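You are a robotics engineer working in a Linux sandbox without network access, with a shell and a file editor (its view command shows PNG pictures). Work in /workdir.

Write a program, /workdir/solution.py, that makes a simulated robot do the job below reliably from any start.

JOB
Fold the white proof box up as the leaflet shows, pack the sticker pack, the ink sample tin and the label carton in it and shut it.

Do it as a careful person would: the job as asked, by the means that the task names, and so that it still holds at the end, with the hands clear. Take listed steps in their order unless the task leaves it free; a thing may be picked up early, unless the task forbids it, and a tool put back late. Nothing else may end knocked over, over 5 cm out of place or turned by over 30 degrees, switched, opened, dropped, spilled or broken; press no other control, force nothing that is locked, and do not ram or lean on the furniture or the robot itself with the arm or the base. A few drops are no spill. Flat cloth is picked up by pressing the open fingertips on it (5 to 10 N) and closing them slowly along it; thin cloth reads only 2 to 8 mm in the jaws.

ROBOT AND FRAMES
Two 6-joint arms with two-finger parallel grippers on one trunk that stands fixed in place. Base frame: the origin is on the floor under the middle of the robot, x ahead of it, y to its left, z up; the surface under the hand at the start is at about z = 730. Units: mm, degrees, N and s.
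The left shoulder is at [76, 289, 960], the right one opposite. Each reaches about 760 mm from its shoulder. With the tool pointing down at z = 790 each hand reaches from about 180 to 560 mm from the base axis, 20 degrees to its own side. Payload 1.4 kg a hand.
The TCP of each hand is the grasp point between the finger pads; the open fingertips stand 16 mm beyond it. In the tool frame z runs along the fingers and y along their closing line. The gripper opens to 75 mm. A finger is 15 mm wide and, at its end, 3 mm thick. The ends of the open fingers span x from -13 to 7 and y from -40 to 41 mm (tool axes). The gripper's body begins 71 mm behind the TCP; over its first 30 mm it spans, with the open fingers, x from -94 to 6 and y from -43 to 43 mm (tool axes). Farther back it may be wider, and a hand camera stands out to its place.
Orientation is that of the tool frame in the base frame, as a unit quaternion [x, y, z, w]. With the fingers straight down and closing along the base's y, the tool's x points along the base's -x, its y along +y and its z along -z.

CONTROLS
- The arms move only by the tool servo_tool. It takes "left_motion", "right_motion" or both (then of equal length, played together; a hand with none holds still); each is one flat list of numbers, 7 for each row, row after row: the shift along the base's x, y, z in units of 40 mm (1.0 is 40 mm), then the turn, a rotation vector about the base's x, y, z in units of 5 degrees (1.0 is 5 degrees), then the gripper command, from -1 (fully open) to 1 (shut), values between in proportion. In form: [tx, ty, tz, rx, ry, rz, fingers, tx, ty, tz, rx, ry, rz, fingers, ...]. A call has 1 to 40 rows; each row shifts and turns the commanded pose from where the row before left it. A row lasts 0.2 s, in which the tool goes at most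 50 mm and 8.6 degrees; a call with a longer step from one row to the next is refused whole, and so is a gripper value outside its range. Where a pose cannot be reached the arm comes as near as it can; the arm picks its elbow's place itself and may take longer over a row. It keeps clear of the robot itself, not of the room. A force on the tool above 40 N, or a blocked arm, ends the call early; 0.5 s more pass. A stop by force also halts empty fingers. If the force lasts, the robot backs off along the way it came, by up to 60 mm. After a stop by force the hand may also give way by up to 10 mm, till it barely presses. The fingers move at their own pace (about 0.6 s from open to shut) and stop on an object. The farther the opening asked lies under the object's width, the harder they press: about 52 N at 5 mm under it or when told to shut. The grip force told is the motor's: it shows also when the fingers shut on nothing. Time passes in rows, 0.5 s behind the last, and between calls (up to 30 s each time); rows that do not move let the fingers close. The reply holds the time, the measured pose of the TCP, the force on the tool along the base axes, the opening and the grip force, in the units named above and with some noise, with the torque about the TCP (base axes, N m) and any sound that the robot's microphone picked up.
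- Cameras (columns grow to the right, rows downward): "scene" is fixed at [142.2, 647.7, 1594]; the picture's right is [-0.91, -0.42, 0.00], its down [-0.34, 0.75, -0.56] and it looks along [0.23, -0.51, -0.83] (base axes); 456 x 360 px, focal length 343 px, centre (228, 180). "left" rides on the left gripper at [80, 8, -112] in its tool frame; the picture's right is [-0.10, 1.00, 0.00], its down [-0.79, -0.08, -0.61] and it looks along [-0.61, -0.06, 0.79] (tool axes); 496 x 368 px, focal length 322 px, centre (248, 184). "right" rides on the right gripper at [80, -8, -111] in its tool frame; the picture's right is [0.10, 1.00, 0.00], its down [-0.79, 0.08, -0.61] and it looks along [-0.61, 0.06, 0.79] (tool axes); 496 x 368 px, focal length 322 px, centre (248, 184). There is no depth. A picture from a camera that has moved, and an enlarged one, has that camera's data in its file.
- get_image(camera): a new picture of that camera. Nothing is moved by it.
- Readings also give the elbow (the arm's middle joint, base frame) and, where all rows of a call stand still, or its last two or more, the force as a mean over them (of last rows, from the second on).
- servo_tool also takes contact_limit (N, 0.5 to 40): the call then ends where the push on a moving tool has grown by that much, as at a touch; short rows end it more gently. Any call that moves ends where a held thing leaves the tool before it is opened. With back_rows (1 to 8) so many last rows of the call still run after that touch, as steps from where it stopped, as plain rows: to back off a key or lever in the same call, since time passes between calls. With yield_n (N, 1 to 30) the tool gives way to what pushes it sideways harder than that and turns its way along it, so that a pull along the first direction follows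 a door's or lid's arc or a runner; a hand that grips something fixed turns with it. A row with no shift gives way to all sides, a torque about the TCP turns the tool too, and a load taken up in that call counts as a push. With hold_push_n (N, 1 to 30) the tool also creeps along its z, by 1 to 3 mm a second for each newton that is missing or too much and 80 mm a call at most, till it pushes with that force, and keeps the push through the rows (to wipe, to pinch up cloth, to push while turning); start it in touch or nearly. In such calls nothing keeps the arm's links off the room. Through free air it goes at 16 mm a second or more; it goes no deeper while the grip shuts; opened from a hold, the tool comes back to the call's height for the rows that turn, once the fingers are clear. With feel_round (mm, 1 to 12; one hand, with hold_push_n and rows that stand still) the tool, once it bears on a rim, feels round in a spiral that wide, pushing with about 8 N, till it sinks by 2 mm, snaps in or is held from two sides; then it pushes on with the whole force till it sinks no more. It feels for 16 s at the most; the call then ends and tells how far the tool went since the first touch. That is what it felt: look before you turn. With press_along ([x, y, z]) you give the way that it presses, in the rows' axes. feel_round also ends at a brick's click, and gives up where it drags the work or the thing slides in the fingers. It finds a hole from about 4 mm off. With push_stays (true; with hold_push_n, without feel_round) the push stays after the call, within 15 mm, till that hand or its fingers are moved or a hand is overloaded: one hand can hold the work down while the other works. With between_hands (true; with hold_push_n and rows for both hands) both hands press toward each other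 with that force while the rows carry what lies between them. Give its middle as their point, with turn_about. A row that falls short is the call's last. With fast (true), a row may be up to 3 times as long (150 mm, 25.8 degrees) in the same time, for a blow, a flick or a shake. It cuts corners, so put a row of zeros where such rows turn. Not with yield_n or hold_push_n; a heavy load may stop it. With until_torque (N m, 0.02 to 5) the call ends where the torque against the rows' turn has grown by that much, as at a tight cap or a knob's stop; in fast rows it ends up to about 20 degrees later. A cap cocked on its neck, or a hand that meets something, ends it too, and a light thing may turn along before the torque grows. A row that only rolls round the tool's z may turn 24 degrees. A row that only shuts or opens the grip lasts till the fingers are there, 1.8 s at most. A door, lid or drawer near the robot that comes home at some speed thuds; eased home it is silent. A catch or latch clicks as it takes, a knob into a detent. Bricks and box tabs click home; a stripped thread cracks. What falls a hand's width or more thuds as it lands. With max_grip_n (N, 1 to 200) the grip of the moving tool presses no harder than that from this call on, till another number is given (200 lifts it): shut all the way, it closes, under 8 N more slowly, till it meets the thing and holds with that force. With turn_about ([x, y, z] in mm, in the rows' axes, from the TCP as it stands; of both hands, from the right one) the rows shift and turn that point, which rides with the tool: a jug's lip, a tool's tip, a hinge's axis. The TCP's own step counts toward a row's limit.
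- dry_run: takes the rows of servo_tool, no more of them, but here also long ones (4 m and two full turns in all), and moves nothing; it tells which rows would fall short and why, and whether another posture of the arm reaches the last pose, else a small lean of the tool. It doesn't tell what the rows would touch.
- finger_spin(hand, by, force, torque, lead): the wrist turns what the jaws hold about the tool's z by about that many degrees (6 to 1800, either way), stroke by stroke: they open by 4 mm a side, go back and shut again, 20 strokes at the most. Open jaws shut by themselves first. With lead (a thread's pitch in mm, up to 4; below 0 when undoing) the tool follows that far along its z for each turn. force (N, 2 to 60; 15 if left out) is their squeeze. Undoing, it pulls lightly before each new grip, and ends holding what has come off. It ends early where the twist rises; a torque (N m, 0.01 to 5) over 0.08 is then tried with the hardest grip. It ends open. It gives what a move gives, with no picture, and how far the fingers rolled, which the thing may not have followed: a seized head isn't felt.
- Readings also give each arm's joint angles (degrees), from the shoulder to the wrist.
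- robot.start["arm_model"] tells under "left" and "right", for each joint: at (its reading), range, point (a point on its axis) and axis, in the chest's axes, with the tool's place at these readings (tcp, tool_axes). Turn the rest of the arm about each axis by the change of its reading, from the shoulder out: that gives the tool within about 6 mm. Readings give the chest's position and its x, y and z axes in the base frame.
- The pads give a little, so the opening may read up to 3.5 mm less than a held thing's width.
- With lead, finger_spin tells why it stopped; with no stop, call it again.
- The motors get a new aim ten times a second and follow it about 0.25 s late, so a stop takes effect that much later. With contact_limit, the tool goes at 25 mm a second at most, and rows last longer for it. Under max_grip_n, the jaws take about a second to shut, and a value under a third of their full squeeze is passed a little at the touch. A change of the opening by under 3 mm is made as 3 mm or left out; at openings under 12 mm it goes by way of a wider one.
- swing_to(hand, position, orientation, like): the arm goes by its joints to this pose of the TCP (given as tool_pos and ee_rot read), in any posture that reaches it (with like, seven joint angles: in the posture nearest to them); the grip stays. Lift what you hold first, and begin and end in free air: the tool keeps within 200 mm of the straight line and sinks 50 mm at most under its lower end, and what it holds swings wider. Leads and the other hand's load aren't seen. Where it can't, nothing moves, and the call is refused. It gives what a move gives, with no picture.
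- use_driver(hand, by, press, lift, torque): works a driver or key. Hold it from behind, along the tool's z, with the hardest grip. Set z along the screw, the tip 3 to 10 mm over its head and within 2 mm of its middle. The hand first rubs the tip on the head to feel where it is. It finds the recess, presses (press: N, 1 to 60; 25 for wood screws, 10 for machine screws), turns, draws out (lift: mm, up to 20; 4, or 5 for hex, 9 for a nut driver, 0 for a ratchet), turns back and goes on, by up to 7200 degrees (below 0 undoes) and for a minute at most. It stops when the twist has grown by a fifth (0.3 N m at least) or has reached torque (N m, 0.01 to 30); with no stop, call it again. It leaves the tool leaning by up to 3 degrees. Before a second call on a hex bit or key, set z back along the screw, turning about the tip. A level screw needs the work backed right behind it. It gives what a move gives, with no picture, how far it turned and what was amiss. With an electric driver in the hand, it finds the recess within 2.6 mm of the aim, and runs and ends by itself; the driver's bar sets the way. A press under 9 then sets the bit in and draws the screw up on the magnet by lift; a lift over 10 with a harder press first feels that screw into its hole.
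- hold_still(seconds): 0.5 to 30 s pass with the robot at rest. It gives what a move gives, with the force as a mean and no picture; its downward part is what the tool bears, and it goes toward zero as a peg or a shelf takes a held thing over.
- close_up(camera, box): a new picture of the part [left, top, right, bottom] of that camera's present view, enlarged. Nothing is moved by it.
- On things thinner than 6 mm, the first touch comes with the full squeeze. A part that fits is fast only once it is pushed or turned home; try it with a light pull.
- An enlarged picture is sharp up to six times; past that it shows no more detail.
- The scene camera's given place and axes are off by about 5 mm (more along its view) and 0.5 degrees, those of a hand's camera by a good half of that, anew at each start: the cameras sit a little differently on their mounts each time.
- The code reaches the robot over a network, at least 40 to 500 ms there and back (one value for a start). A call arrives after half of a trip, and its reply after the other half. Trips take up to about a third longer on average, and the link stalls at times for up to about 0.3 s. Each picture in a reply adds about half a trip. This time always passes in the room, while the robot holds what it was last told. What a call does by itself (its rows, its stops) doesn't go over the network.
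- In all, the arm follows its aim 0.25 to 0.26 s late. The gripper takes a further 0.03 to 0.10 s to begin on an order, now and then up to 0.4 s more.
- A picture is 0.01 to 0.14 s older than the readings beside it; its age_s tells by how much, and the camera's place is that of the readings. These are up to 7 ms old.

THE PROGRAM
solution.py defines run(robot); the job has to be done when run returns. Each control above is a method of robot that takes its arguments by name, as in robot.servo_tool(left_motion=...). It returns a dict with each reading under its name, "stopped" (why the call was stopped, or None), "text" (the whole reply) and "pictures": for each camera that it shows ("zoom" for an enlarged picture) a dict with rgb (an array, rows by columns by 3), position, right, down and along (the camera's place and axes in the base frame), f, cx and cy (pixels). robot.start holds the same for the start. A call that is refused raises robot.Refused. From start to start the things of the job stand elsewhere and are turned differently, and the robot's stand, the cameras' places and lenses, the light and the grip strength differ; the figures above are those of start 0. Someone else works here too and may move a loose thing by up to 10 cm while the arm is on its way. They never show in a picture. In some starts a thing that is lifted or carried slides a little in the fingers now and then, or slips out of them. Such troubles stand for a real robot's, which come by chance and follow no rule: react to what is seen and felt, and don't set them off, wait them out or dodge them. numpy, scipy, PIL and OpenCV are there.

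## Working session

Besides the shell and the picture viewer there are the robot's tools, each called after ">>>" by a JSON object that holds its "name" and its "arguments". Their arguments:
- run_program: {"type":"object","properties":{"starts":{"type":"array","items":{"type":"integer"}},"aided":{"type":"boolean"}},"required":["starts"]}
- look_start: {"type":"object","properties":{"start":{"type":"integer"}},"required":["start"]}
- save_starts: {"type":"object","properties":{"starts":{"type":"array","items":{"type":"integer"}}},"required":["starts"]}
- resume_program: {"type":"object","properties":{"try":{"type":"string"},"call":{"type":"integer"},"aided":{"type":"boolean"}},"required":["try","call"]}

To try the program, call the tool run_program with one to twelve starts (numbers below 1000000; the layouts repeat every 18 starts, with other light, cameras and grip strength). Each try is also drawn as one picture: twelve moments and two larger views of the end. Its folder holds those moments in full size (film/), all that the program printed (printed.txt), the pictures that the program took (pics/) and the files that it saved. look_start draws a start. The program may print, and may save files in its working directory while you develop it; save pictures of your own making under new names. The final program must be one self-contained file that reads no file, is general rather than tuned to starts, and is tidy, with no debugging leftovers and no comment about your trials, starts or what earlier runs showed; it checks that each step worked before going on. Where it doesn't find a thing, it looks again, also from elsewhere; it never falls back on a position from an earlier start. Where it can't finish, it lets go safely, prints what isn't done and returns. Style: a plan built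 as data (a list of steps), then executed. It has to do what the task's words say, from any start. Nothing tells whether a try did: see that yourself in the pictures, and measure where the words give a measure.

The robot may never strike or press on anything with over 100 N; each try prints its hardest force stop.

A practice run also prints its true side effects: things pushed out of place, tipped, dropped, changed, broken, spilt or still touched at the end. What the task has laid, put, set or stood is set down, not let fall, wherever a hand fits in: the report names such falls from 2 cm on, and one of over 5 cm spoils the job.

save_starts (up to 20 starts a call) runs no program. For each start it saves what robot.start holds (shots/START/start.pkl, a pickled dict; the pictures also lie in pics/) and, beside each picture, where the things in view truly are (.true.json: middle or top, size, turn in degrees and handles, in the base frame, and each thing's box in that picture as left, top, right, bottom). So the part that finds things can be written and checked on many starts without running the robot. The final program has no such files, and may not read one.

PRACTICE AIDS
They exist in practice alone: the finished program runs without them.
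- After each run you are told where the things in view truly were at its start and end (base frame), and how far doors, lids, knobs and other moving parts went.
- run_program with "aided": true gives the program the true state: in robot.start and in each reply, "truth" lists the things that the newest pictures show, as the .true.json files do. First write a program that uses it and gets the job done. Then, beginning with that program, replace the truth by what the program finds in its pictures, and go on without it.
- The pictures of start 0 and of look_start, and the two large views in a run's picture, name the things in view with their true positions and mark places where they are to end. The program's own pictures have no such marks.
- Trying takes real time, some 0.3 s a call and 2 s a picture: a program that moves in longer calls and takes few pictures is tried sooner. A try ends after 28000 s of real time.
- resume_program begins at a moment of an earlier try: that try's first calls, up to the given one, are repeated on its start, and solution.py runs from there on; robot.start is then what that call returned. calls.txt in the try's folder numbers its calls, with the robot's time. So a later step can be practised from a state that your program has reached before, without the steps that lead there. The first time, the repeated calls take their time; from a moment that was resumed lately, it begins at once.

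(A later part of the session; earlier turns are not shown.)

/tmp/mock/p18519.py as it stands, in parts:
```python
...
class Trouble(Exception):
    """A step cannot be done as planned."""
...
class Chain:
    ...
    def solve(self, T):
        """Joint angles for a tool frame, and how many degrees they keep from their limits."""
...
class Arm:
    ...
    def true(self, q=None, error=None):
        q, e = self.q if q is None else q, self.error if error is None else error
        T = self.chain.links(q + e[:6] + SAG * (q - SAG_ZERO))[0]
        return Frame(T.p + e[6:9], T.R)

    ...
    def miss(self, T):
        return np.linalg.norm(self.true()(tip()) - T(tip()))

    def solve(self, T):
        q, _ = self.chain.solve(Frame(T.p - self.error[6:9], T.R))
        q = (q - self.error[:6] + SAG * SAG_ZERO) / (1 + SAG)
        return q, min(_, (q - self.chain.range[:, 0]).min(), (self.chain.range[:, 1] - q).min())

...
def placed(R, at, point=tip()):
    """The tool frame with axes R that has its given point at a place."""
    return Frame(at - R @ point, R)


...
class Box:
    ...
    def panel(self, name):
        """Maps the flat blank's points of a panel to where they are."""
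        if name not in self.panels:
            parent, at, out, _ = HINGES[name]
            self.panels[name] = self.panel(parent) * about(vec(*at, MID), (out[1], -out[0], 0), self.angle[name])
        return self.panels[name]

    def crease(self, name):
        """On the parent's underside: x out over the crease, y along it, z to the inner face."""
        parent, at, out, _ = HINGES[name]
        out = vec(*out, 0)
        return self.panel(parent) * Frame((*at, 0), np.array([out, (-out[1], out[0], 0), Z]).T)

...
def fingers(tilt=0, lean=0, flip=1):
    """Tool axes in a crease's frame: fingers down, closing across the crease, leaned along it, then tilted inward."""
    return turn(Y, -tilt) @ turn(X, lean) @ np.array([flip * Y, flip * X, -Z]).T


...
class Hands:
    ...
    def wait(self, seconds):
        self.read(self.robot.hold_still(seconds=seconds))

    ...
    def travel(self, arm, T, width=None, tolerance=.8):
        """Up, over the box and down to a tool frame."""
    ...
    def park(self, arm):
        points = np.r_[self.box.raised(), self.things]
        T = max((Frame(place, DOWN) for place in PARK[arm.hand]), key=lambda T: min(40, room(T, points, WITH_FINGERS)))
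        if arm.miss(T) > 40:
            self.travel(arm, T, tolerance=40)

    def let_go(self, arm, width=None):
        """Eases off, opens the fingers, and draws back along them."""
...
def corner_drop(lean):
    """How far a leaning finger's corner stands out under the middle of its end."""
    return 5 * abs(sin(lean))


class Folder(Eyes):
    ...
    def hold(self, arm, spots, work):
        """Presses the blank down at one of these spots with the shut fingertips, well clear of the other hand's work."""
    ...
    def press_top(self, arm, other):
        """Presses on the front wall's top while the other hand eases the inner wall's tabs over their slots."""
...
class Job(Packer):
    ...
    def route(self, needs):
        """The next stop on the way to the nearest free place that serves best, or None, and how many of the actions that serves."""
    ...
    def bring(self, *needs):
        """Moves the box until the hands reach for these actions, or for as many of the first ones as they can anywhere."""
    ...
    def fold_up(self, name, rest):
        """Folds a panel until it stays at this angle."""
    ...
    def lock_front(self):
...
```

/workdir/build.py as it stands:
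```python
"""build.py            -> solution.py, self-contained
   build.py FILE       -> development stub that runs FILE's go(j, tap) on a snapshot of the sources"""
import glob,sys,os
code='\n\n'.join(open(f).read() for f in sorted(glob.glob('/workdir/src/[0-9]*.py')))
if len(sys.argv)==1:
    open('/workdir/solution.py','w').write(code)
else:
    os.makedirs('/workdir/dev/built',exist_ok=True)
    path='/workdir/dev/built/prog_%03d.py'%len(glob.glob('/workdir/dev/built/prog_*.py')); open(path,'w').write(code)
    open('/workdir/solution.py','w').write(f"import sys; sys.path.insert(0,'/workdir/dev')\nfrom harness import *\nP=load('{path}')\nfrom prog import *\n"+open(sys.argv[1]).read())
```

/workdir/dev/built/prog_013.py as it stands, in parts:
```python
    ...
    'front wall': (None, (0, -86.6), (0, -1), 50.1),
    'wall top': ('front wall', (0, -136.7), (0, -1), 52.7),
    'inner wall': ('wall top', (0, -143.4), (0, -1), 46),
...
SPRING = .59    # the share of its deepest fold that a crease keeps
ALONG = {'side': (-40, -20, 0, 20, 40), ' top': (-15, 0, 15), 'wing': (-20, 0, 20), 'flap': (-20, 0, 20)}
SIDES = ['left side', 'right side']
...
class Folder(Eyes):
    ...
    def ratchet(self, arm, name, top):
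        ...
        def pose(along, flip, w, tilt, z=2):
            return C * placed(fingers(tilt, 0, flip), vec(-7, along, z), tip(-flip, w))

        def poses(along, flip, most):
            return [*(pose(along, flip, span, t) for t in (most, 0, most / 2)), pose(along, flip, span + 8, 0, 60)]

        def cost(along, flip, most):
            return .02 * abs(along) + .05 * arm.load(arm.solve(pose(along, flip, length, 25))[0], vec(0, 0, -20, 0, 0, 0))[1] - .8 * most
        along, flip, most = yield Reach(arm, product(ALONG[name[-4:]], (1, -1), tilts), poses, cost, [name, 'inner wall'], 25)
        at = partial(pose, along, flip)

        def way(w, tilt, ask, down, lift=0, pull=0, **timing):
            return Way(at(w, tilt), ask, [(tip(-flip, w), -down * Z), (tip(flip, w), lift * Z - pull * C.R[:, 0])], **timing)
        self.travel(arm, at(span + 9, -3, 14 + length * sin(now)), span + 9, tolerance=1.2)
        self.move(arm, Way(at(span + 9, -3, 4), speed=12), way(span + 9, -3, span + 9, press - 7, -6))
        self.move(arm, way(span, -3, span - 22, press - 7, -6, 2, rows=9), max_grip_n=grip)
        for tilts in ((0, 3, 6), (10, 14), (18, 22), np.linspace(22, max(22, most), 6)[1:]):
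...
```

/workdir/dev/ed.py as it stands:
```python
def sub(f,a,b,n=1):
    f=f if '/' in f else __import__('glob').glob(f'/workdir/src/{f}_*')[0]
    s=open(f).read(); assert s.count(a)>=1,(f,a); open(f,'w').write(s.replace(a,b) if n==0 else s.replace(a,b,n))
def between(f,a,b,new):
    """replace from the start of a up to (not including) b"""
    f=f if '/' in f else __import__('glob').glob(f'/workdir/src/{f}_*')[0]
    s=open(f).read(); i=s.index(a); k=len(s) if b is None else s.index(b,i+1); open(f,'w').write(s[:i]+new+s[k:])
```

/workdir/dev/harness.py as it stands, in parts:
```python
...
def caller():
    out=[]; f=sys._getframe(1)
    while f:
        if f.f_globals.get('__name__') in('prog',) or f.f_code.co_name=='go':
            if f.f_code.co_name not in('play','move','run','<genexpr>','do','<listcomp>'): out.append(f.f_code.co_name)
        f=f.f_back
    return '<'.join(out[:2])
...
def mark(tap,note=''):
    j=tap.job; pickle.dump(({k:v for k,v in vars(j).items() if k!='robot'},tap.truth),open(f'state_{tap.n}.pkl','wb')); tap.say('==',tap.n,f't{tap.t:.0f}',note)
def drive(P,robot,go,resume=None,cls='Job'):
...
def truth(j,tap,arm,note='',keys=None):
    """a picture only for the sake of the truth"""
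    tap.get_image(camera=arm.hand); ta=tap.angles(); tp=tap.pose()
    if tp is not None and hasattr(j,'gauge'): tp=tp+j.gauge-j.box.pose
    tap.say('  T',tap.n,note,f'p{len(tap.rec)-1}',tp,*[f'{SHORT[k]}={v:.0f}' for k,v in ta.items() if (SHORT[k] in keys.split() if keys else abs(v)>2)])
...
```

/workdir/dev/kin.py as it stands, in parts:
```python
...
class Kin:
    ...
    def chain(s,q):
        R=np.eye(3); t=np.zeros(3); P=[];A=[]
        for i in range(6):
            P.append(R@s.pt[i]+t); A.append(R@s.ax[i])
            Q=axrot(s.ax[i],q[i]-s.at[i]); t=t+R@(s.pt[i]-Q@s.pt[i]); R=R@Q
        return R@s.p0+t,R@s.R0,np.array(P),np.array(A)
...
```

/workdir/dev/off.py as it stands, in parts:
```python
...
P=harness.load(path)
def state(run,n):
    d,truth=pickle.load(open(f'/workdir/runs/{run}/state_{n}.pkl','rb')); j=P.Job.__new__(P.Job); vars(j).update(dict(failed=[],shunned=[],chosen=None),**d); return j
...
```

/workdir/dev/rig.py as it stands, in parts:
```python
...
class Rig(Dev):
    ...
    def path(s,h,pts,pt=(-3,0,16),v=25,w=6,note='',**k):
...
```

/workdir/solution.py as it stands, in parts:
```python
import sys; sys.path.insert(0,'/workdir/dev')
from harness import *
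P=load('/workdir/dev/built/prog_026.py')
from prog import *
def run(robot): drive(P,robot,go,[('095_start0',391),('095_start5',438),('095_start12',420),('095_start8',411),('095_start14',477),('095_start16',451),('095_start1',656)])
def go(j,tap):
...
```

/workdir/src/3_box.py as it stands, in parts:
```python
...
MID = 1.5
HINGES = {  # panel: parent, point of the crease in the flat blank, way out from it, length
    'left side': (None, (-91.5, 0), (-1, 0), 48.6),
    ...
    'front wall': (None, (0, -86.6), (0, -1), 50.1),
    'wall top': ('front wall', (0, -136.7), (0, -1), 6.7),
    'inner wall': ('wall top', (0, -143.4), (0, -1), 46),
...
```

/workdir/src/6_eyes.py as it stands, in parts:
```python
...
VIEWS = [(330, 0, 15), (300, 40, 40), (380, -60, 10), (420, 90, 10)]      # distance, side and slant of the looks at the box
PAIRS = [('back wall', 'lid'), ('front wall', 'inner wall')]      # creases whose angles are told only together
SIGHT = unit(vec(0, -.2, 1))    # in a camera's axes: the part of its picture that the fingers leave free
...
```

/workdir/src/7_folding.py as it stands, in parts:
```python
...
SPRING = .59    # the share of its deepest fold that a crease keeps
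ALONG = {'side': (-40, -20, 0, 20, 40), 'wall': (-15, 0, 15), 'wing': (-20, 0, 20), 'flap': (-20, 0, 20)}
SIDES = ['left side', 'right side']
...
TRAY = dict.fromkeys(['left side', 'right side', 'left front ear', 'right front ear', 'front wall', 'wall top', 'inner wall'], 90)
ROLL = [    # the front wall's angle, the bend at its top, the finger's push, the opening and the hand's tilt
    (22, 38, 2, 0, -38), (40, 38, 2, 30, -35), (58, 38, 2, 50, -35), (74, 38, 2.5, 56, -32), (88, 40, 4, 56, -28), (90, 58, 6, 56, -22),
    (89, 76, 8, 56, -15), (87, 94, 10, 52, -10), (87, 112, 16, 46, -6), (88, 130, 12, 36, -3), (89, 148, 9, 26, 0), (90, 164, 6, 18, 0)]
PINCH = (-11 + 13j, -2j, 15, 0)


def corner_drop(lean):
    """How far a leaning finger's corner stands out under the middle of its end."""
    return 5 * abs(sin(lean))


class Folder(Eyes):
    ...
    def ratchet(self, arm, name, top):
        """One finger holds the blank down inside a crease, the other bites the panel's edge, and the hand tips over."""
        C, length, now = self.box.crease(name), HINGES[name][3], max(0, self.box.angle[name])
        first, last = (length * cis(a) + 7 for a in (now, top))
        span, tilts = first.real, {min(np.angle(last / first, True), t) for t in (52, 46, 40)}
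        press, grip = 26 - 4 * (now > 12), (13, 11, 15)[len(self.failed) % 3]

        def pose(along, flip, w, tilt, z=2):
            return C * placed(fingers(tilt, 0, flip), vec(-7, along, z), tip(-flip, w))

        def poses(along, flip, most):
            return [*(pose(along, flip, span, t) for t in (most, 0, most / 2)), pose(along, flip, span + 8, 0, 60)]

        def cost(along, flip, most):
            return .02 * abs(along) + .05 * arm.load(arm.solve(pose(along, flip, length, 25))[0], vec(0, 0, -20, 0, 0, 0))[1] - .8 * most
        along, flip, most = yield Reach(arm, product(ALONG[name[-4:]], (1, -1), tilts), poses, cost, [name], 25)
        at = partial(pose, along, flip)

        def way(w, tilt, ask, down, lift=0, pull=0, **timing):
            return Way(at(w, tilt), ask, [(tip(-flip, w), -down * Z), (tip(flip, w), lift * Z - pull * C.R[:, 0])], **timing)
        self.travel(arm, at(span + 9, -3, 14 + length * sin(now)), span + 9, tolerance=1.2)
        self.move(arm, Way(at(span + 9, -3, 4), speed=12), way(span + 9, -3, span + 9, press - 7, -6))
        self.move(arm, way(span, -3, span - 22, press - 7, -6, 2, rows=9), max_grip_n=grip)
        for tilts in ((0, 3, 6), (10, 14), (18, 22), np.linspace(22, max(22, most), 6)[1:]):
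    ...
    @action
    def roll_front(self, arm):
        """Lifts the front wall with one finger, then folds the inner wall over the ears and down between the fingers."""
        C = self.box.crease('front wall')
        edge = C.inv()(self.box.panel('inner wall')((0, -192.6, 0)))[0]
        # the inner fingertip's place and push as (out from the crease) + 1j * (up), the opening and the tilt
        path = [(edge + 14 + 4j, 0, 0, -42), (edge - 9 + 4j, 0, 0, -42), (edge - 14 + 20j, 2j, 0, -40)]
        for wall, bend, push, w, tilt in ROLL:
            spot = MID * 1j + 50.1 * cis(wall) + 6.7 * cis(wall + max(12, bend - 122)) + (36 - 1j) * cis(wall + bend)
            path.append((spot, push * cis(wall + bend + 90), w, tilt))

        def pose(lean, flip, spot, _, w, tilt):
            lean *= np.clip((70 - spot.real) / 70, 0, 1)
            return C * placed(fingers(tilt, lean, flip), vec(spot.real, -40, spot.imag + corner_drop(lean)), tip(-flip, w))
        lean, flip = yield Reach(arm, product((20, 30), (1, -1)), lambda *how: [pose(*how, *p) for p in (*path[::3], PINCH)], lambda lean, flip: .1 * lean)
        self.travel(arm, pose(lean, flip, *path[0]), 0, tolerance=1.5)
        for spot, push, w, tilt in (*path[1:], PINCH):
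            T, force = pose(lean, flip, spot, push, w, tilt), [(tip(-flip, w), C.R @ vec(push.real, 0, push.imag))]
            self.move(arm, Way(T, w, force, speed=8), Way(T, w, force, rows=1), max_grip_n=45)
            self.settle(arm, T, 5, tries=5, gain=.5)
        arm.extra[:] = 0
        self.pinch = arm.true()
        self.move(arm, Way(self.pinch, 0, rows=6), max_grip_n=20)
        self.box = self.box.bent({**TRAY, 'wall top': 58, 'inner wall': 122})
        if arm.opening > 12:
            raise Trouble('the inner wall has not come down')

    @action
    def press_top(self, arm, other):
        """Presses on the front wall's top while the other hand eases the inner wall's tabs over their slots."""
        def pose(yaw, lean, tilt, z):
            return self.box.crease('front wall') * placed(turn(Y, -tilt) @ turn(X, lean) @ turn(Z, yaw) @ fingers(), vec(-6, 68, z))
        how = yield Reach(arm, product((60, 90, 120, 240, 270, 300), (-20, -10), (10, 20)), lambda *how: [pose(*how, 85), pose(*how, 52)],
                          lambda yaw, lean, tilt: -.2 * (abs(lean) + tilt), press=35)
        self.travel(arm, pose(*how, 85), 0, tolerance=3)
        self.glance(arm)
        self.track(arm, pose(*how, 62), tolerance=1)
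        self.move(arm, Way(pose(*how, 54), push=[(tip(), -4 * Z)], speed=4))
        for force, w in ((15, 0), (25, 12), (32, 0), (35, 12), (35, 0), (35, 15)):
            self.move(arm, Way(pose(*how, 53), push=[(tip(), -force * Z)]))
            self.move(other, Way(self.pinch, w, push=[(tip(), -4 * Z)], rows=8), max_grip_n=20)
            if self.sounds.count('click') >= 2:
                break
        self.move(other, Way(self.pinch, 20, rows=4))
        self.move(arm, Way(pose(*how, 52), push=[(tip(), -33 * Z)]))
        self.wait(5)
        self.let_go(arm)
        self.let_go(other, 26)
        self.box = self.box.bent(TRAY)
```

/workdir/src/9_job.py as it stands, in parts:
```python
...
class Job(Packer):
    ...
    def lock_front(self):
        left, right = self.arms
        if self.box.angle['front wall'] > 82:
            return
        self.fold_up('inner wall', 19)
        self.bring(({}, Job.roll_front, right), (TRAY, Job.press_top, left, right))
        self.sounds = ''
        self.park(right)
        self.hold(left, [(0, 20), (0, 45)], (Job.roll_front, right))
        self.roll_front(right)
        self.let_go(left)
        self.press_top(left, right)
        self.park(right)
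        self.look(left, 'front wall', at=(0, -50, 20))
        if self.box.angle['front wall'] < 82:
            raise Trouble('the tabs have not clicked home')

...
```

```bash
cd /workdir; cp -r src /tmp/src_095; cp -r src dev/old/src_095; cat dev/ed.py; python3 - <<'E'
import sys; sys.path.insert(0,'dev')
from ed import *
sub('3',"'wall top': ('front wall', (0, -136.7), (0, -1), 6.7)","'wall top': ('front wall', (0, -136.7), (0, -1), 52.7)")
sub('3',"way out from it, length","way out from it, way to the edge")
sub('7',"'wall': (-15, 0, 15)","' top': (-15, 0, 15)")
sub('7',"poses, cost, [name], 25)","poses, cost, [name, 'inner wall'], 25)")
sub('7',"6.7 * cis(wall + max(12, bend - 122))","6.7 * cis(wall + min(bend - 8, 100))")
sub('7',"""        self.pinch = arm.true()
        self.move(arm, Way(self.pinch, 0, rows=6), max_grip_n=20)
""","""        self.pinch = arm.true()
        for force in (12, 20, 30, 45):
            self.move(arm, Way(self.pinch, 0, rows=8), max_grip_n=force)
            if self.sounds.count('click') >= 2:
                break
""")
sub('9',"self.fold_up('inner wall', 19)","self.fold_up('wall top', 22)")
sub('6',"('front wall', 'inner wall')]","('front wall', 'wall top')]")
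E
cat > dev/x_front.py <<'E'
def run(robot): drive(P,robot,go,[('095_start0',391),('095_start5',438),('095_start12',420),('095_start8',411),('095_start14',477),('095_start16',451),('095_start1',656)])
def go(j,tap):
    left,right=j.arms
    settle,move=Job.settle,Job.move
    def st(arm,note):
        C=j.box.crease('front wall').inv(); T=right.true()
        a,b=sorted((C(T(tip(s,right.opening)))[::2] for s in (1,-1)),key=lambda p:p[0])
        truth(j,tap,right,f'{note} in{a} out{b} w{right.opening} F{np.round(C.R@arm.force)[::2]}','FW WT IW LS RS')
    def move2(j,arm,*w,**k):
        r=move(j,arm,*w,**k)
        if caller().startswith('roll_front') and k.get('max_grip_n') and len(w)==1: st(arm,'pinch')
        return r
    def settle2(j,arm,T,*a,**k):
        settle(j,arm,T,*a,**k)
        if k.get('gain')==.5: st(arm,f'miss {arm.miss(T):.0f}')
    Job.move,Job.settle=move2,settle2
    def pt(j,arm,other):
        j.move(other, Way(j.pinch, 26, rows=4)); st(other,'opened'); j.let_go(other); j.wait(5); st(other,'gone')
    pt.reach=Job.press_top.reach; pt.__name__='press_top'; Job.press_top=pt
    j.lock_front()
    mark(tap,'4 front')
E
python3 build.py dev/x_front.py
```

```text
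def sub(f,a,b,n=1):
    f=f if '/' in f else __import__('glob').glob(f'/workdir/src/{f}_*')[0]
    s=open(f).read(); assert s.count(a)>=1,(f,a); open(f,'w').write(s.replace(a,b) if n==0 else s.replace(a,b,n))
def between(f,a,b,new):
    """replace from the start of a up to (not including) b"""
    f=f if '/' in f else __import__('glob').glob(f'/workdir/src/{f}_*')[0]
    s=open(f).read(); i=s.index(a); k=len(s) if b is None else s.index(b,i+1); open(f,'w').write(s[:i]+new+s[k:])
```

>>> {"name": "resume_program", "arguments": {"try": "095_start12", "call": 420, "aided": true}}

```text
start 12: the program ran to its end; ended at 1169 s after 154 calls; force stops 0; side effects: none; picture: runs/098_start12/film.png
truly, at the start (base frame, mm): white proof box middle [481.0, 125.0, 731.0], turned 36.0 degrees; sticker pack middle [351.0, -285.0, 749.0], turned -76.0 degrees; white proof box inside top [480.0, 126.0, 733.0], turned 36.0 degrees; ink sample tin middle [438.0, -273.0, 753.0], turned -79.0 degrees; label carton middle [525.0, -247.0, 752.0], turned -83.0 degrees; proofs board middle [442.0, -267.0, 737.0], turned -79.0 degrees; white proof box left back ear middle [322.0, 147.0, 731.0], turned to 0.0 degrees (shut 90.0, open 0.0); white proof box left side middle [387.0, 56.0, 731.0], turned to 0.0 degrees (shut 90.0, open 0.0); white proof box left lid wing middle [265.0, 242.0, 731.0], turned to 0.0 degrees (shut 90.0, open 0.0); white proof box left front ear middle [453.0, -35.0, 731.0], turned to -0.0 degrees (shut 90.0, open 0.0); white proof box back wall middle [416.0, 215.0, 731.0], turned to -0.0 degrees (shut 90.0, open 0.0); white proof box lid middle [354.0, 302.0, 731.0], turned to 0.0 degrees (shut 90.0, open 0.0); white proof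 box front wall middle [547.0, 34.0, 731.0], turned to -0.0 degrees (shut 90.0, open 0.0); white proof box inner wall middle [580.0, -11.0, 731.0], turned to -0.0 degrees (shut 90.0, open 0.0); white proof box wall top middle [564.0, 11.0, 731.0], turned to -0.0 degrees (shut 90.0, open 0.0); white proof box lid flap middle [294.0, 384.0, 731.0], turned to 0.0 degrees (shut 90.0, open 0.0)
truly, at the end (base frame, mm): white proof box middle [423.0, 229.0, 732.0], turned -1.0 degrees; sticker pack middle [351.0, -285.0, 749.0], turned -76.0 degrees; white proof box inside top [423.0, 231.0, 733.0], turned -1.0 degrees; ink sample tin middle [438.0, -273.0, 753.0], turned -79.0 degrees; label carton middle [525.0, -247.0, 752.0], turned -83.0 degrees; white proof box inner wall middle [421.0, 91.0, 768.0], turned to 83.4 degrees (shut 90.0, open 0.0); white proof box left front ear middle [353.0, 145.0, 762.0], turned to 85.2 degrees (shut 90.0, open 0.0); white proof box right front ear middle [485.0, 141.0, 758.0], turned to 82.8 degrees (shut 90.0, open 0.0); white proof box front wall middle [421.0, 118.0, 737.0], turned to 12.2 degrees (shut 90.0, open 0.0); white proof box left side middle [325.0, 231.0, 756.0], turned to 77.0 degrees (shut 90.0, open 0.0); white proof box right side middle [515.0, 228.0, 757.0], turned to 87.4 degrees (shut 90.0, open 0.0); proofs board middle [442.0, -267.0, 737.0], turned -79.0 degrees; white proof box left back ear middle [354.0, 317.0, 762.0], turned to 82.3 degrees (shut 90.0, open 0.0); white proof box right back ear middle [489.0, 315.0, 758.0], turned to 83.8 degrees (shut 90.0, open 0.0); white proof box back wall middle [424.0, 341.0, 732.0], turned to -0.1 degrees (shut 90.0, open 0.0); white proof box lid middle [426.0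, 448.0, 731.0], turned to 0.1 degrees (shut 90.0, open 0.0)
truly, parts that move: white proof box left back ear turns from 90 (shut) to 0 (open) degrees: 0 at the start, 0 to 82.3 on the way, 82.3 at the end; white proof box left side turns from 90 (shut) to 0 (open) degrees: 0 at the start, 0 to 82.8 on the way, 77 at the end; white proof box left lid wing turns from 90 (shut) to 0 (open) degrees: 0 at the start, 0 to 0.1 on the way, 0.1 at the end; white proof box left front ear turns from 90 (shut) to 0 (open) degrees: -0 at the start, -0 to 129.1 on the way, 85.2 at the end; white proof box back wall turns from 90 (shut) to 0 (open) degrees: -0 at the start, -1.1 to 0.1 on the way, -0.1 at the end; white proof box lid turns from 90 (shut) to 0 (open) degrees: 0 at the start, -0.2 to 0.2 on the way, 0.1 at the end; white proof box front wall turns from 90 (shut) to 0 (open) degrees: -0 at the start, -1 to 30.7 on the way, 12.2 at the end; white proof box inner wall turns from 90 (shut) to 0 (open) degrees: -0 at the start, -0 to 142.4 on the way, 83.4 at the end
```

```bash
cd /workdir; cat > dev/f.sh <<'E'
#!/bin/bash
for r in "$@"; do echo == $r; grep -v "^    \|^  File\|^Traceback\|^$" /workdir/runs/$r/log.txt | sed 's/  */ /g; s/\[ /[/g; s/ p[0-9]* / /; s/; the commanded pose is now the measured one//; s/ (the readings are from after the stop)//' | cut -c1-${W:-140} | tail -${N:-50}; done
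E
chmod +x dev/f.sh; dev/f.sh 098_start12
```

```text
== 098_start12
resume ('095_start12', 420) off 0.0
 ratchet[-15,-1,46] p0-1 t972 [416.6 224.8 -0.6] e[-1.4 -0.7 0.2] s0.73 WT=17(1) IW=-1(22) RFE=80(67)
 ratchet[0,-1,32] p2-3 t1016 [417.4 229.6 -0.5] e[-1. -1. 0.2] s0.77 WT=27(1) IW=-1(29)
 T 469 miss 1 in[91. 4.5] out[91. 4.5] w0.0 F[2. 2.] [1.1 1. -0.2] LS=83 RS=88 FW=-0 WT=1 IW=29
 T 473 miss 5 in[84. 23.9] out[84. 23.9] w0.0 F[-0. -1.] [1.2 1. -0.2] LS=83 RS=88 FW=5 WT=5 IW=32
 T 476 miss 4 in[70.1 52.1] out[70.1 52.1] w0.0 F[1. -2.] [1.2 1. -0.2] LS=83 RS=88 FW=14 WT=10 IW=42
 T 480 miss 3 in[50.8 73.3] out[75.3 56.6] w29.7 F[1. -4.] [1.2 1. -0.2] LS=83 RS=88 FW=28 WT=12 IW=47
 T 482 miss 3 in[22.3 90.8] out[62.9 61.9] w49.8 F[0. -0.] [1.2 1. -0.2] LS=83 RS=87 FW=22 WT=9 IW=42
 T 485 miss 2 in[0.7 91.5] out[48.6 62.4] w56.0 F[2. 2.] [1.2 1. -0.2] LS=83 RS=87 FW=28 WT=12 IW=49
 T 488 miss 3 in[-20.9 86.8] out[29. 61.5] w56.0 F[6. 2.] [1.2 1. -0.2] LS=83 RS=87 FW=31 WT=15 IW=75
 T 495 miss 7 in[-33. 71.1] out[19.2 51. ] w56.0 F[1. 2.] [1.2 1. -0.2] LS=83 RS=87 FW=28 WT=14 IW=102
 T 502 miss 9 in[-36.7 60.2] out[17.7 47. ] w56.0 F[5. 1.] [1.2 1. -0.2] LS=83 RS=87 FW=22 WT=12 IW=113
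 T 509 miss 11 in[-36.1 45.3] out[15.7 37.3] w52.4 F[3. 1.] [1.2 1. -0.2] LS=83 RS=87 FW=18 WT=12 IW=128
 T 516 miss 4 in[-36.1 40. ] out[10.2 35.6] w46.5 F[-3. 1.] [1.2 1. -0.2] LS=83 RS=87 FW=15 WT=10 IW=136
 T 523 miss 6 in[-33.9 33.5] out[1.6 31.5] w35.6 F[-1. 2.] [1.2 1. -0.2] LS=83 RS=87 FW=12 WT=10 IW=142
 T 527 miss 3 in[-28.6 24.5] out[-3.1 24.2] w25.5 F[8. 1.] [1.2 1. -0.2] LS=81 RS=87 FW=12 WT=4 IW=83
 T 534 miss 5 in[-20.6 22.3] out[-3. 22.1] w17.6 F[4. 0.] [1.2 1. -0.2] LS=80 RS=87 FW=12 WT=4 IW=83
 T 541 miss 6 in[-14. 20.2] out[0.6 20. ] w14.6 F[4. 0.] [1.2 1. -0.2] LS=77 RS=87 FW=12 WT=4 IW=83
 T 543 pinch in[-7. 19.3] out[-4.2 19.3] w2.8 F[-0. -0.] [1.2 1. -0.2] LS=77 RS=87 FW=12 WT=4 IW=83
 T 545 pinch in[-7.2 19.4] out[-4.7 19.4] w2.5 F[-4. -0.] [1.2 1. -0.2] LS=77 RS=87 FW=12 WT=4 IW=83
 T 547 pinch in[-7.1 20.3] out[-4.6 20.2] w2.5 F[-4. 0.] [1.2 1. -0.2] LS=77 RS=87 FW=12 WT=4 IW=83
 T 549 pinch in[-6.7 19.9] out[-4.5 19.9] w2.2 F[-4. -0.] [1.2 1. -0.2] LS=77 RS=87 FW=12 WT=4 IW=83
 T 553 opened in[-19. 19.9] out[7. 19.6] w26.0 F[-4. -0.] [1.2 1.3 -0.2] LS=77 RS=87 FW=12 WT=4 IW=83
 T 557 gone in[-14.4 95.2] out[11.6 95.2] w26.0 F[-1. -1.] [1.2 1.3 -0.2] LS=77 RS=87 FW=12 WT=4 IW=83
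 roll_front[30,-1] p25-28 t1169 [417.2 229.6 -1.1] e[-1.5 -0.9 -0.1] s0.64 LS=88(77) RS=86(87) FW=23(12) WT=58(4) IW=122(83) LFE=91(85) RFE=
prog.Trouble: the tabs have not clicked home
end 574 t1169
```

```bash
cd /workdir; python3 - <<'E'
import sys; sys.path.insert(0,'dev')
from ed import *
between('7',"ROLL = [","def corner_drop","PINCH = (-11 + 13j, -2j, 15, 0)\n\n\n")
sub('7',"first, last = (length * cis(a) + 7 for a in (now, top))","inset = 14 if name == 'wall top' else 7\n        first, last = (length * cis(a) + inset for a in (now, top))")
sub('7',"vec(-7, along, z), tip(-flip, w))","vec(-inset, along, z), tip(-flip, w))")
between('7',"    @action\n    def roll_front","    @action\n    def press_top",'''    def at_front(self, lean, flip, spot, w, tilt):
        """The tool frame whose inner fingertip is at a spot (out from the front wall's crease) + 1j * (up)."""
        lean *= np.clip((70 - spot.real) / 70, 0, 1)
        return self.box.crease('front wall') * placed(fingers(tilt, lean, flip), vec(spot.real, -40, spot.imag + corner_drop(lean)), tip(-flip, w))

    def follow_front(self, arm, how, path):
        """Leads the inner fingertip through spots, each with its push, the opening and the hand's tilt."""
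        for spot, push, w, tilt in path:
            T = self.at_front(*how, spot, w, tilt)
            force = [(tip(-how[1], w), self.box.crease('front wall').R @ vec(push.real, 0, push.imag))]
            self.move(arm, Way(T, w, force, speed=8), Way(T, w, force, rows=1), max_grip_n=45)
            self.settle(arm, T, 5, tries=4, gain=.5)

    @action
    def lift_front(self, arm):
        """Gets the shut fingertips under the front wall, and pushes it up against the ears."""
        edge = max(58, self.box.crease('front wall').inv()(self.box.panel('inner wall')((0, -192.6, 0)))[0])
        path = [(x + 4j, 0, 0, -42) for x in (edge + 14, edge - 9)] + [(54 + 8j, -2 + 2j, 0, -42)]
        path += [(MID * 1j + (43 - 4j) * cis(wall), 6j * cis(wall), 0, wall / 4 - 50) for wall in (35, 55, 75, 91)]
        how = yield Reach(arm, product((0, 15, 30), (1, -1)), lambda *how: [self.at_front(*how, p[0], *p[2:]) for p in path[::2]], lambda lean, flip: .1 * lean)
        self.travel(arm, self.at_front(*how, path[0][0], 0, -42), 0, tolerance=1.5)
        self.follow_front(arm, how, path[1:])
        self.wait(6)
        arm.extra[:] = 0
        self.move(arm, *(Way(self.at_front(*how, spot, 0, -38), speed=12) for spot in (30 + 36j, 70 + 36j, 95 + 60j)))

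    @action
    def roll_front(self, arm):
        """Folds the inner wall over the ears with one finger, while the other keeps the front wall up, and pinches both walls together."""
        now, bent = self.box.angle['front wall'], max(36, self.box.angle['wall top'] + self.box.angle['inner wall'] + 5)
        path = []
        for wall, bend in [*((wall, bent) for wall in np.linspace(now, 90, 4)), *((90, bend) for bend in np.arange(164, bent + 6, -16)[::-1])]:
            spot = MID * 1j + 50.1 * cis(wall) + 6.7 * cis(wall + bend / 3) + (36 - 2j) * cis(wall + bend)
            span = MID * 1j + (min(30, spot.imag) - 5j) * cis(wall) - spot
            path.append((spot, (2 + min(4, bend / 20)) * cis(wall + bend + 90), min(56, abs(span)), max(-36, np.angle(span, True))))
        above = path[0][0] + 22 * cis(now + bent - 90) + 8j, 0, *path[0][2:]
        how = yield Reach(arm, product((10, 20, 30), (1, -1)), lambda *how: [self.at_front(*how, p[0], *p[2:]) for p in (above, *path[::3], PINCH)],
                          lambda lean, flip: .1 * abs(lean - 20))
        self.travel(arm, self.at_front(*how, above[0], *above[2:]), above[2], tolerance=1.5)
        self.follow_front(arm, how, path)
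        arm.extra[:] = 0
        self.pinch = self.at_front(*how, PINCH[0], *PINCH[2:])
        for force in (15, 30, 45, 45):
            self.move(arm, Way(arm.true(), 0, rows=8), max_grip_n=force)
            if self.sounds.count('click') >= 2:
                break
        self.box = self.box.bent({**TRAY, 'wall top': 58, 'inner wall': 122})
        if arm.opening > 12:
            raise Trouble('the inner wall has not come down')

''')
between('9',"        self.fold_up('wall top', 22)","        self.let_go(left)\n        self.press_top",'''        self.fold_up('wall top', 19)
        self.bring(({}, Job.lift_front, right), ({'front wall': 50}, Job.roll_front, right), (TRAY, Job.press_top, left, right))
        self.sounds = ''
        self.park(right)
        self.hold(left, [(0, 20), (0, 45)], (Job.lift_front, right))
        self.lift_front(right)
        self.box = self.box.bent({'front wall': 50})
        self.roll_front(right)
''')
E
sed -i "s/j.move(other, Way(j.pinch, 26, rows=4))/j.move(other, Way(other.true(), 26, rows=4))/" dev/x_front.py
python3 build.py dev/x_front.py
cat > /tmp/t.py <<'E'
import sys; sys.path.insert(0,'/workdir/dev')
from off import *
for r,n in [('095_start12',420),('095_start5',438)]:
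    j=state(r,n); j.box=j.box.bent({'wall top':20})
    needs=[({}, P.Job.lift_front, j.right), ({'front wall': 50}, P.Job.roll_front, j.right), (P.TRAY, P.Job.press_top, j.left, j.right)]
    print(j.box.pose,j.route(needs))
E
python3 /tmp/t.py
```

```text
[414.1 220.9   0.3] (None, 3)
[397.9 182.1 -15.6] (array([440., 180., -15.]), 3)
```

>>> {"name": "resume_program", "arguments": {"try": "095_start12", "call": 420, "aided": true}}

```text
start 12: the program ran to its end; ended at 1128 s after 140 calls; force stops 0; side effects: proof box is still touched; proof box inner is still touched; picture: runs/099_start12/film.png
truly, at the start (base frame, mm): white proof box middle [481.0, 125.0, 731.0], turned 36.0 degrees; sticker pack middle [351.0, -285.0, 749.0], turned -76.0 degrees; white proof box inside top [480.0, 126.0, 733.0], turned 36.0 degrees; ink sample tin middle [438.0, -273.0, 753.0], turned -79.0 degrees; label carton middle [525.0, -247.0, 752.0], turned -83.0 degrees; proofs board middle [442.0, -267.0, 737.0], turned -79.0 degrees; white proof box left back ear middle [322.0, 147.0, 731.0], turned to 0.0 degrees (shut 90.0, open 0.0); white proof box left side middle [387.0, 56.0, 731.0], turned to 0.0 degrees (shut 90.0, open 0.0); white proof box left lid wing middle [265.0, 242.0, 731.0], turned to 0.0 degrees (shut 90.0, open 0.0); white proof box left front ear middle [453.0, -35.0, 731.0], turned to -0.0 degrees (shut 90.0, open 0.0); white proof box back wall middle [416.0, 215.0, 731.0], turned to -0.0 degrees (shut 90.0, open 0.0); white proof box lid middle [354.0, 302.0, 731.0], turned to 0.0 degrees (shut 90.0, open 0.0); white proof box front wall middle [547.0, 34.0, 731.0], turned to -0.0 degrees (shut 90.0, open 0.0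); white proof box inner wall middle [580.0, -11.0, 731.0], turned to -0.0 degrees (shut 90.0, open 0.0); white proof box wall top middle [564.0, 11.0, 731.0], turned to -0.0 degrees (shut 90.0, open 0.0); white proof box lid flap middle [294.0, 384.0, 731.0], turned to 0.0 degrees (shut 90.0, open 0.0)
truly, at the end (base frame, mm): white proof box middle [424.0, 272.0, 731.0], turned -4.0 degrees; sticker pack middle [351.0, -285.0, 749.0], turned -76.0 degrees; white proof box inside top [424.0, 274.0, 733.0], turned -4.0 degrees; ink sample tin middle [438.0, -273.0, 753.0], turned -79.0 degrees; label carton middle [525.0, -247.0, 752.0], turned -83.0 degrees; white proof box inner wall middle [415.0, 136.0, 795.0], turned to 16.9 degrees (shut 90.0, open 0.0); white proof box wall top middle [415.0, 147.0, 769.0], turned to 7.5 degrees (shut 90.0, open 0.0); white proof box left front ear middle [344.0, 191.0, 765.0], turned to 85.1 degrees (shut 90.0, open 0.0); white proof box front wall middle [417.0, 168.0, 749.0], turned to 44.0 degrees (shut 90.0, open 0.0); white proof box right side middle [523.0, 265.0, 755.0], turned to 71.0 degrees (shut 90.0, open 0.0); white proof box left side middle [323.0, 279.0, 755.0], turned to 68.4 degrees (shut 90.0, open 0.0); white proof box right front ear middle [490.0, 182.0, 765.0], turned to 85.5 degrees (shut 90.0, open 0.0); white proof box right back ear middle [502.0, 353.0, 764.0], turned to 83.6 degrees (shut 90.0, open 0.0); white proof box back wall middle [431.0, 384.0, 731.0], turned to 0.0 degrees (shut 90.0, open 0.0); white proof box left back ear middle [355.0, 364.0, 765.0], turned to 82.3 degrees (shut 90.0, open 0.0); white proof box lid middle [438.0, 490.0, 731.0], turned to -0.0 degrees (shut 90.0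, open 0.0)
truly, parts that move: white proof box left back ear turns from 90 (shut) to 0 (open) degrees: 0 at the start, 0 to 82.3 on the way, 82.3 at the end; white proof box left side turns from 90 (shut) to 0 (open) degrees: 0 at the start, 0 to 82.8 on the way, 68.4 at the end; white proof box left lid wing turns from 90 (shut) to 0 (open) degrees: 0 at the start, 0 to 0.1 on the way, 0.1 at the end; white proof box left front ear turns from 90 (shut) to 0 (open) degrees: -0 at the start, -0 to 137.9 on the way, 85.1 at the end; white proof box back wall turns from 90 (shut) to 0 (open) degrees: -0 at the start, -0 to -0 on the way, 0 at the end; white proof box lid turns from 90 (shut) to 0 (open) degrees: 0 at the start, 0 to 0.2 on the way, -0 at the end; white proof box front wall turns from 90 (shut) to 0 (open) degrees: -0 at the start, -1 to 102.5 on the way, 44 at the end; white proof box inner wall turns from 90 (shut) to 0 (open) degrees: -0 at the start, -0 to 34.6 on the way, 16.9 at the end
```

```bash
cd /workdir; dev/f.sh 099_start12
```

```text
== 099_start12
resume ('095_start12', 420) off 0.0
 ratchet[-15,-1,42] p0-1 t972 [417.3 225.7 -0.4] e[0.3 -1.4 -0.1] s0.75 WT=15(6) IW=-1(14) RFE=80(67)
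 !! 451 ratchet<fold_up stopped in row 6 (left hand): the held thing left the tool
 ratchet[0,-1,30] p2-3 t1007 [417.7 228.2 -0.3] e[0.4 -0.9 -0.2] s0.77 WT=18(7) IW=-1(16)
 T 469 miss 1 in[94.7 5.2] out[94.7 5.2] w0.0 F[2. 1.] [-0.3 0.9 0.1] LS=83 RS=85 FW=-0 WT=7 IW=16
 T 475 miss 5 in[52.7 11.9] out[52.7 11.9] w0.0 F[6. 3.] [-0.2 1.3 0.2] LS=83 RS=85 FW=11 WT=18 IW=33
 T 481 miss 8 in[36.6 30.5] out[36.6 30.5] w0.0 F[11. 3.] [-1. 5.4 -1.1] LS=83 RS=85 FW=35 WT=11 IW=18
 T 487 miss 6 in[22. 36.4] out[22. 36.4] w0.0 F[2. 0.] [-1. 6. -1.1] LS=80 RS=83 FW=55 WT=8 IW=17
 T 493 miss 7 in[16. 35.6] out[16. 35.6] w0.0 F[1. -2.] [-0.7 6. -1.1] LS=80 RS=83 FW=60 WT=8 IW=17
 T 499 miss 3 in[4.7 42.1] out[4.7 42.1] w0.0 F[2. 2.] [-0.7 6. -1.1] LS=80 RS=83 FW=74 WT=8 IW=17
 T 511 miss 4 in[37.3 85.6] out[82.3 52.2] w56.0 F[-2. -1.] [-0. 6. -1.1] LS=80 RS=83 FW=41 WT=8 IW=17
 T 515 miss 1 in[21.6 89.3] out[66.9 56.4] w56.0 F[-1. -2.] [-0. 6. -1.1] LS=80 RS=83 FW=41 WT=8 IW=17
 T 519 miss 5 in[2.5 88.8] out[48.3 56.5] w56.0 F[-2. -2.] [-0. 6. -1.1] LS=80 RS=83 FW=41 WT=8 IW=17
 T 525 miss 3 in[-19.4 87.7] out[26.2 55.2] w56.0 F[1. 2.] [-0. 6. -1.1] LS=80 RS=83 FW=55 WT=8 IW=17
 T 530 miss 4 in[-27. 80.9] out[18.5 48.4] w56.0 F[7. 6.] [-0. 6. -1.1] LS=80 RS=82 FW=62 WT=8 IW=17
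 T 536 miss 18 in[-47.5 88.3] out[-4.5 53.3] w55.4 F[3. 11.] [-0. 6. -1.1] LS=80 RS=82 FW=90 WT=8 IW=17
 T 542 miss 22 in[-50. 84.5] out[-7.3 50.1] w54.9 F[6. 23.] [-0. 6. -1.1] LS=78 RS=81 FW=95 WT=11 IW=17
 !! 545 settle<follow_front stopped in row 1 (right hand): the arm was blocked (hand on something outside)
 T 550 miss 2 in[-40.3 56.6] out[3.7 35.1] w49.0 F[1. 1.] [1.9 45.6 -3.2] LS=68 RS=71 FW=58 WT=7 IW=17
 T 556 miss 13 in[-30.6 33.2] out[12.3 23.4] w44.0 F[-2. -2.] [1.9 45.6 -3.2] LS=68 RS=71 FW=34 WT=8 IW=17
 T 560 miss 4 in[-30.8 38.2] out[7.3 36.2] w38.1 F[4. 0.] [1.9 45.6 -3.2] LS=68 RS=71 FW=44 WT=8 IW=17
4, in move2
prog.OutOfReach: the right hand does not reach
end 560 t1127
```

```bash
cd /workdir; grep -l "click" runs/*/log.txt; for r in 084_start13 085_start13 086_start13; do echo == $r; grep "press\|click" runs/$r/log.txt | sed 's/  */ /g; s/\[ /[/g; s/ dq.*//' | cut -c1-150 | tail -22; done
```

```text
runs/051_start13/log.txt
runs/086_start13/log.txt
runs/095_start12/log.txt
runs/095_start2/log.txt
runs/095_start7/log.txt
runs/098_start12/log.txt
== 084_start13
== 085_start13
 T 914 press r [-7. -37.7 49.2] w17.0 F[1. 0. -1.] p22 [0.9 -0.2 0.3] RS=84 FW=90 WT=8 IW=120 RFE=90
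== 086_start13
 T 929 press r [11. -40.7 17.5] w9.0 F[-1. 0. -2.] p15 [-5.9 -10.4 1.1] RS=88 FW=91 WT=57 IW=122 RFE=90
 934 travel<press_top l [-0.4 55.6 65.3] miss [1.2 5.3 -6.9] w 0.0 F [1. 1. -0.]
 936 travel<press_top l [67.8 -83.8 82.6] miss [-0.2 -3.2 -2.5] w 0.0 F [-5. -0. 1.]
 940 track<press_top l [67.4 -77.1 61.8] miss [-0.6 3.5 -2.2] w 0.0 F [4. 0. 0.]
 944 press_top<go l [69.2 -82.9 62.7] miss [1.2 -2.3 6.6] w 0.0 F [-2. -0. 1.]
 945 press_top<go l [66.4 -76.3 47.1] miss [-1.6 4.3 -5.9] w 0.0 F [0. -1. 14.]
 946 press_top<go r [-40.2 -87.9 15.7] miss [-2. -9. -1.] w 9.0 F [0. 2. 6.]
 T 947 press l [-10. 65.9 46.9] w9.0 F[-0. 1. 14.] p17 [-0.3 -2.1 -1. ] RS=88 FW=90 WT=60 IW=120 RFE=90
 948 press_top<go l [64.8 -75.6 43.7] miss [-3.2 5. -9.3] w 0.0 F [1. 0. 23.]
 !! 949 press_top<go heard: click, click
 949 press_top<go r [-42.8 -92.7 6.7] miss [-4.5 -13.8 -10. ] w 12.2 F [-1. -1. 1.]
 T 950 press l [-10.9 65.3 42.7] w12.2 F[-0. 1. 23.] p18 [-2.3 -4.1 1. ] RS=89 FW=90 WT=80 IW=100 RFE=90
 951 let_go<press_top l [66.5 -78.8 47.4] miss [1.1 -3.1 4.6] w 0.0 F [0. -0. 1.]
 952 let_go<press_top l [63.5 -77.1 100.9] miss [-1.8 -1.5 -1.9] w 0.0 F [-1. 0. -2.]
 953 let_go<press_top r [-48.6 -111.9 6.1] miss [-3.2 -13.7 0.1] w 26.6 F [-1. -2. 2.]
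 954 let_go<press_top r [-48.8 -114.2 62.2] miss [-3.3 -16. -3.8] w 26.2 F [-0. 1. -1.]
 press_top[270,-10,20] p19-20 t1636 [409.8 150.2 -7.8] e[-1.6 1.6 -0.1] s0.75 WT=89(78) IW=89(101)
```

```bash
cd /workdir; grep -n -B14 -A3 "heard: click" runs/051_start13/log.txt | sed 's/  */ /g; s/\[ /[/g; s/ dq.*//' | cut -c1-170 | head -50; grep -c "heard: click" runs/095_start{2,12}/log.txt; grep -il click runs/*/printed.txt | head
```

```text
6- choose 12 left (120, -10, 20)
7-== call 217 
8- press 12 [-6.7 73.4 50.5] w 0.0 sq 40.6 F [0.9 3.7 12.5] M [-5. -8. 1.]
9- R [-2.4 -28.2 4.4] w 9.0 sq 16.8 F [-3.4 1.8 1.6] M [-11. 2. -3.]
10- pic2 [370. 179. -9.] z 731.0 tilt 0 LS=88 RS=88 FW=90 WT=60 IW=119 LFE=90 RFE=90 LBE=84 RBE=81
11- press 24 [-6.6 72.5 48.2] w 0.0 sq 40.3 F [1.3 2.6 23. ] M [-5. -12. 6.]
12- R [-3.2 -27.9 5.2] w 9.0 sq 16.4 F [-3.5 2.2 2.6] M [-8. 6. -1.]
13- pic3 [370. 179. -9.] z 731.0 tilt 0 LS=88 RS=88 FW=90 WT=61 IW=119 LFE=90 RFE=90 LBE=84 RBE=81
14- press 30 [-7.5 70.8 45.7] w 0.0 sq 40.2 F [0.6 0.3 27.4] M [-7. -18. 12.]
15- R [-3.1 -27.9 5.2] w 9.0 sq 16.5 F [-3.4 1.4 2.1] M [-9. 8. -3.]
16- pic4 [370. 179. -9.] z 731.0 tilt 0 LS=88 RS=88 FW=90 WT=62 IW=117 LFE=90 RFE=90 LBE=84 RBE=81
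17- press 35 [-7.6 69.3 42.9] w 0.0 sq 39.8 F [-0.3 1.1 29.2] M [-9. -25. 6.]
18- R [-2.5 -28.2 4.8] w 9.0 sq 17.0 F [-3.4 1.8 2.9] M [-9. -1. 1.]
19- pic5 [370. 179. -9.] z 731.0 tilt 0 LS=88 RS=88 FW=90 WT=66 IW=114 LFE=90 RFE=90 LBE=84 RBE=81
20: !! 230 heard: click, click
21- w 12 [-0.8 -28.1 4.4] w 12.2 sq 0.6 F [-1. 1.3 5.1] M [-7. -1. -3.]
22- pic6 [370. 179. -9.] z 731.0 tilt 0 LS=89 RS=89 FW=90 WT=88 IW=92 LFE=90 RFE=90 LBE=84 RBE=81
23- w 0 [-0.6 -28.2 4. ] w 8.6 sq 35.6 F [1.9 0.1 4.7] M [0. 5. 4.]
runs/095_start2/log.txt:0
runs/095_start12/log.txt:0
```

```bash
cd /workdir; ls runs/086_start13/pics | head -40 | tr '\n' ' '; cat dev/pics.py; python3 dev/pics.py 086_start13 15 16 17 18
```

```text
1005_left.json 1005_left.png 1013_right.json 1013_right.png 1016_right.json 1016_right.png 1028_left.json 1028_left.png 1032_left.json 1032_left.png 1050_left.json 1050_left.png 1054_left.json 1054_left.png 1071_left.json 1071_left.png 1075_left.json 1075_left.png 1093_left.json 1093_left.png 1097_left.json 1097_left.png 1110_left.json 1110_left.png 1114_left.json 1114_left.png 1128_left.json 1128_left.png 1132_left.json 1132_left.png 1145_left.json 1145_left.png 1149_left.json 1149_left.png 1160_left.json 1160_left.png 1179_left.json 1179_left.png 1183_left.json 1183_left.png """pics.py RUNDIR i j k ... -> /tmp/p.png"""
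import sys,pickle,numpy as np,cv2
rec=pickle.load(open(f'/workdir/runs/{sys.argv[1]}/rec.pkl','rb'))
ims=[]
for i in map(int,sys.argv[2:]):
    im=np.ascontiguousarray(rec[i]['pic']['rgb'][:,:,::-1]); im=cv2.resize(im,(496,368)); cv2.putText(im,str(i),(5,20),0,.7,(0,0,255),2); ims.append(im)
c=3 if len(ims)>4 else 2
while len(ims)%c: ims.append(ims[0]*0)
cv2.imwrite('/tmp/p.png',np.vstack([np.hstack(ims[i:i+c]) for i in range(0,len(ims),c)]))
```

View /tmp/p.png

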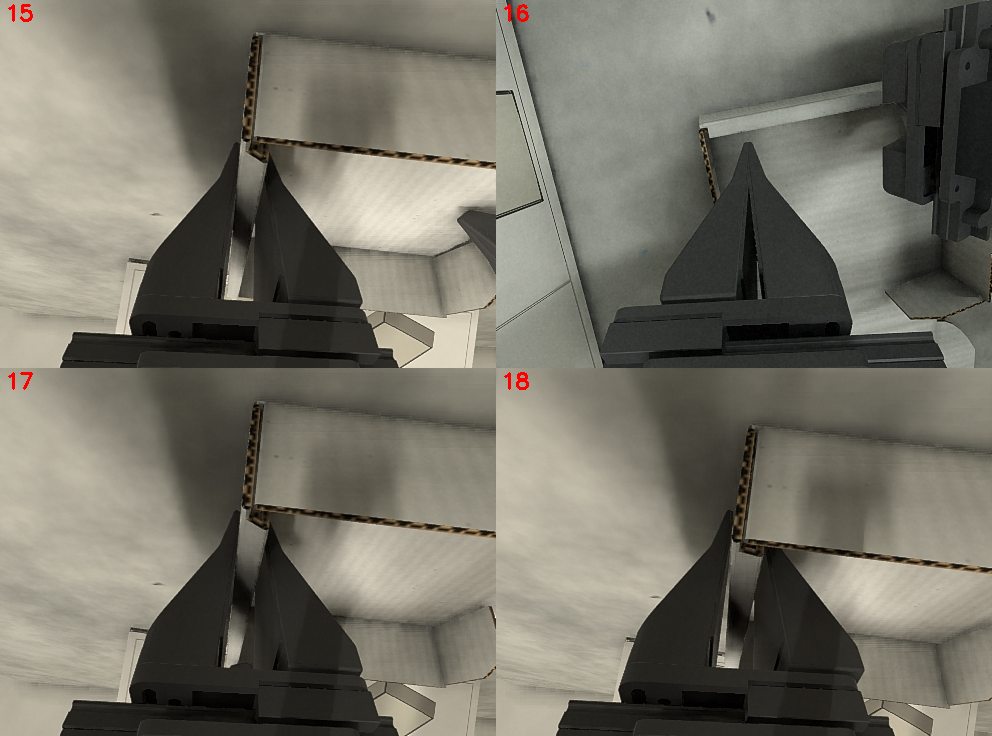

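```bash
cd /workdir; grep "why" runs/096_start5/log.txt; cat > /tmp/t.py <<'E'
import sys; sys.path.insert(0,'/workdir/dev')
from off import *
j=state('095_start12',420); print(j.right.chain.range.T)
for yaw in (-22,-7,7,22,37):
  print('yaw',yaw)
  for y in (40,100,160,220,280):
    row=[]
    for x in (320,360,400,440,480):
        B=P.Box((x,y,yaw)); C=B.crease('front wall')
        def m(lean,tilt,spot,u):
            return j.right.solve(C*P.placed(P.fingers(tilt,lean,1),P.vec(spot.real,u,spot.imag)))[1]
        row.append(min(m(25,0,15j,55),m(32,0,15j,55),m(10,-36,-20+60j,55),m(5,-36,60+70j,55)))
    print(y,np.round(row))
E
python3 /tmp/t.py
```

```text
  why lock_front<go [300. -10.  20.] ik,room,trunk,other [ 2.9 49.3 30.5  2.9] [0 1 3 1]
[[-148.  -88.    2.  -88.    2. -118.]
 [ 173.  118.  175.   88.  178.  118.]]
yaw -22
40 [ -5. -10. -13. -16. -18.]
100 [  6.   1.  -4.  -7. -10.]
160 [13.  8.  4.  0. -3.]
220 [ 18.  13.   6.  -3. -13.]
280 [-10. -15. -21. -30. -39.]
yaw -7
40 [-30. -33. -35. -37. -39.]
100 [-18. -22. -25. -28. -30.]
160 [ -9. -14. -17. -20. -23.]
220 [ -3.  -7. -11. -14. -17.]
280 [  2.  -3. -11. -20. -30.]
yaw 7
40 [-50. -53. -54. -56. -57.]
100 [-39. -42. -45. -47. -49.]
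160 [-29. -33. -36. -39. -41.]
220 [-22. -26. -29. -32. -35.]
280 [-17. -20. -23. -26. -29.]
yaw 22
40 [-59. -57. -56. -58. -60.]
100 [-59. -61. -64. -66. -60.]
160 [-50. -53. -56. -58. -60.]
220 [-42. -46. -49. -51. -54.]
280 [-36. -40. -43. -45. -48.]
yaw 37
40 [-62. -65. -59. -57. -55.]
100 [-60. -63. -63. -66. -60.]
160 [-60. -57. -60. -62. -65.]
220 [-61. -65. -61. -58. -61.]
280 [-55. -59. -62. -64. -74.]
```

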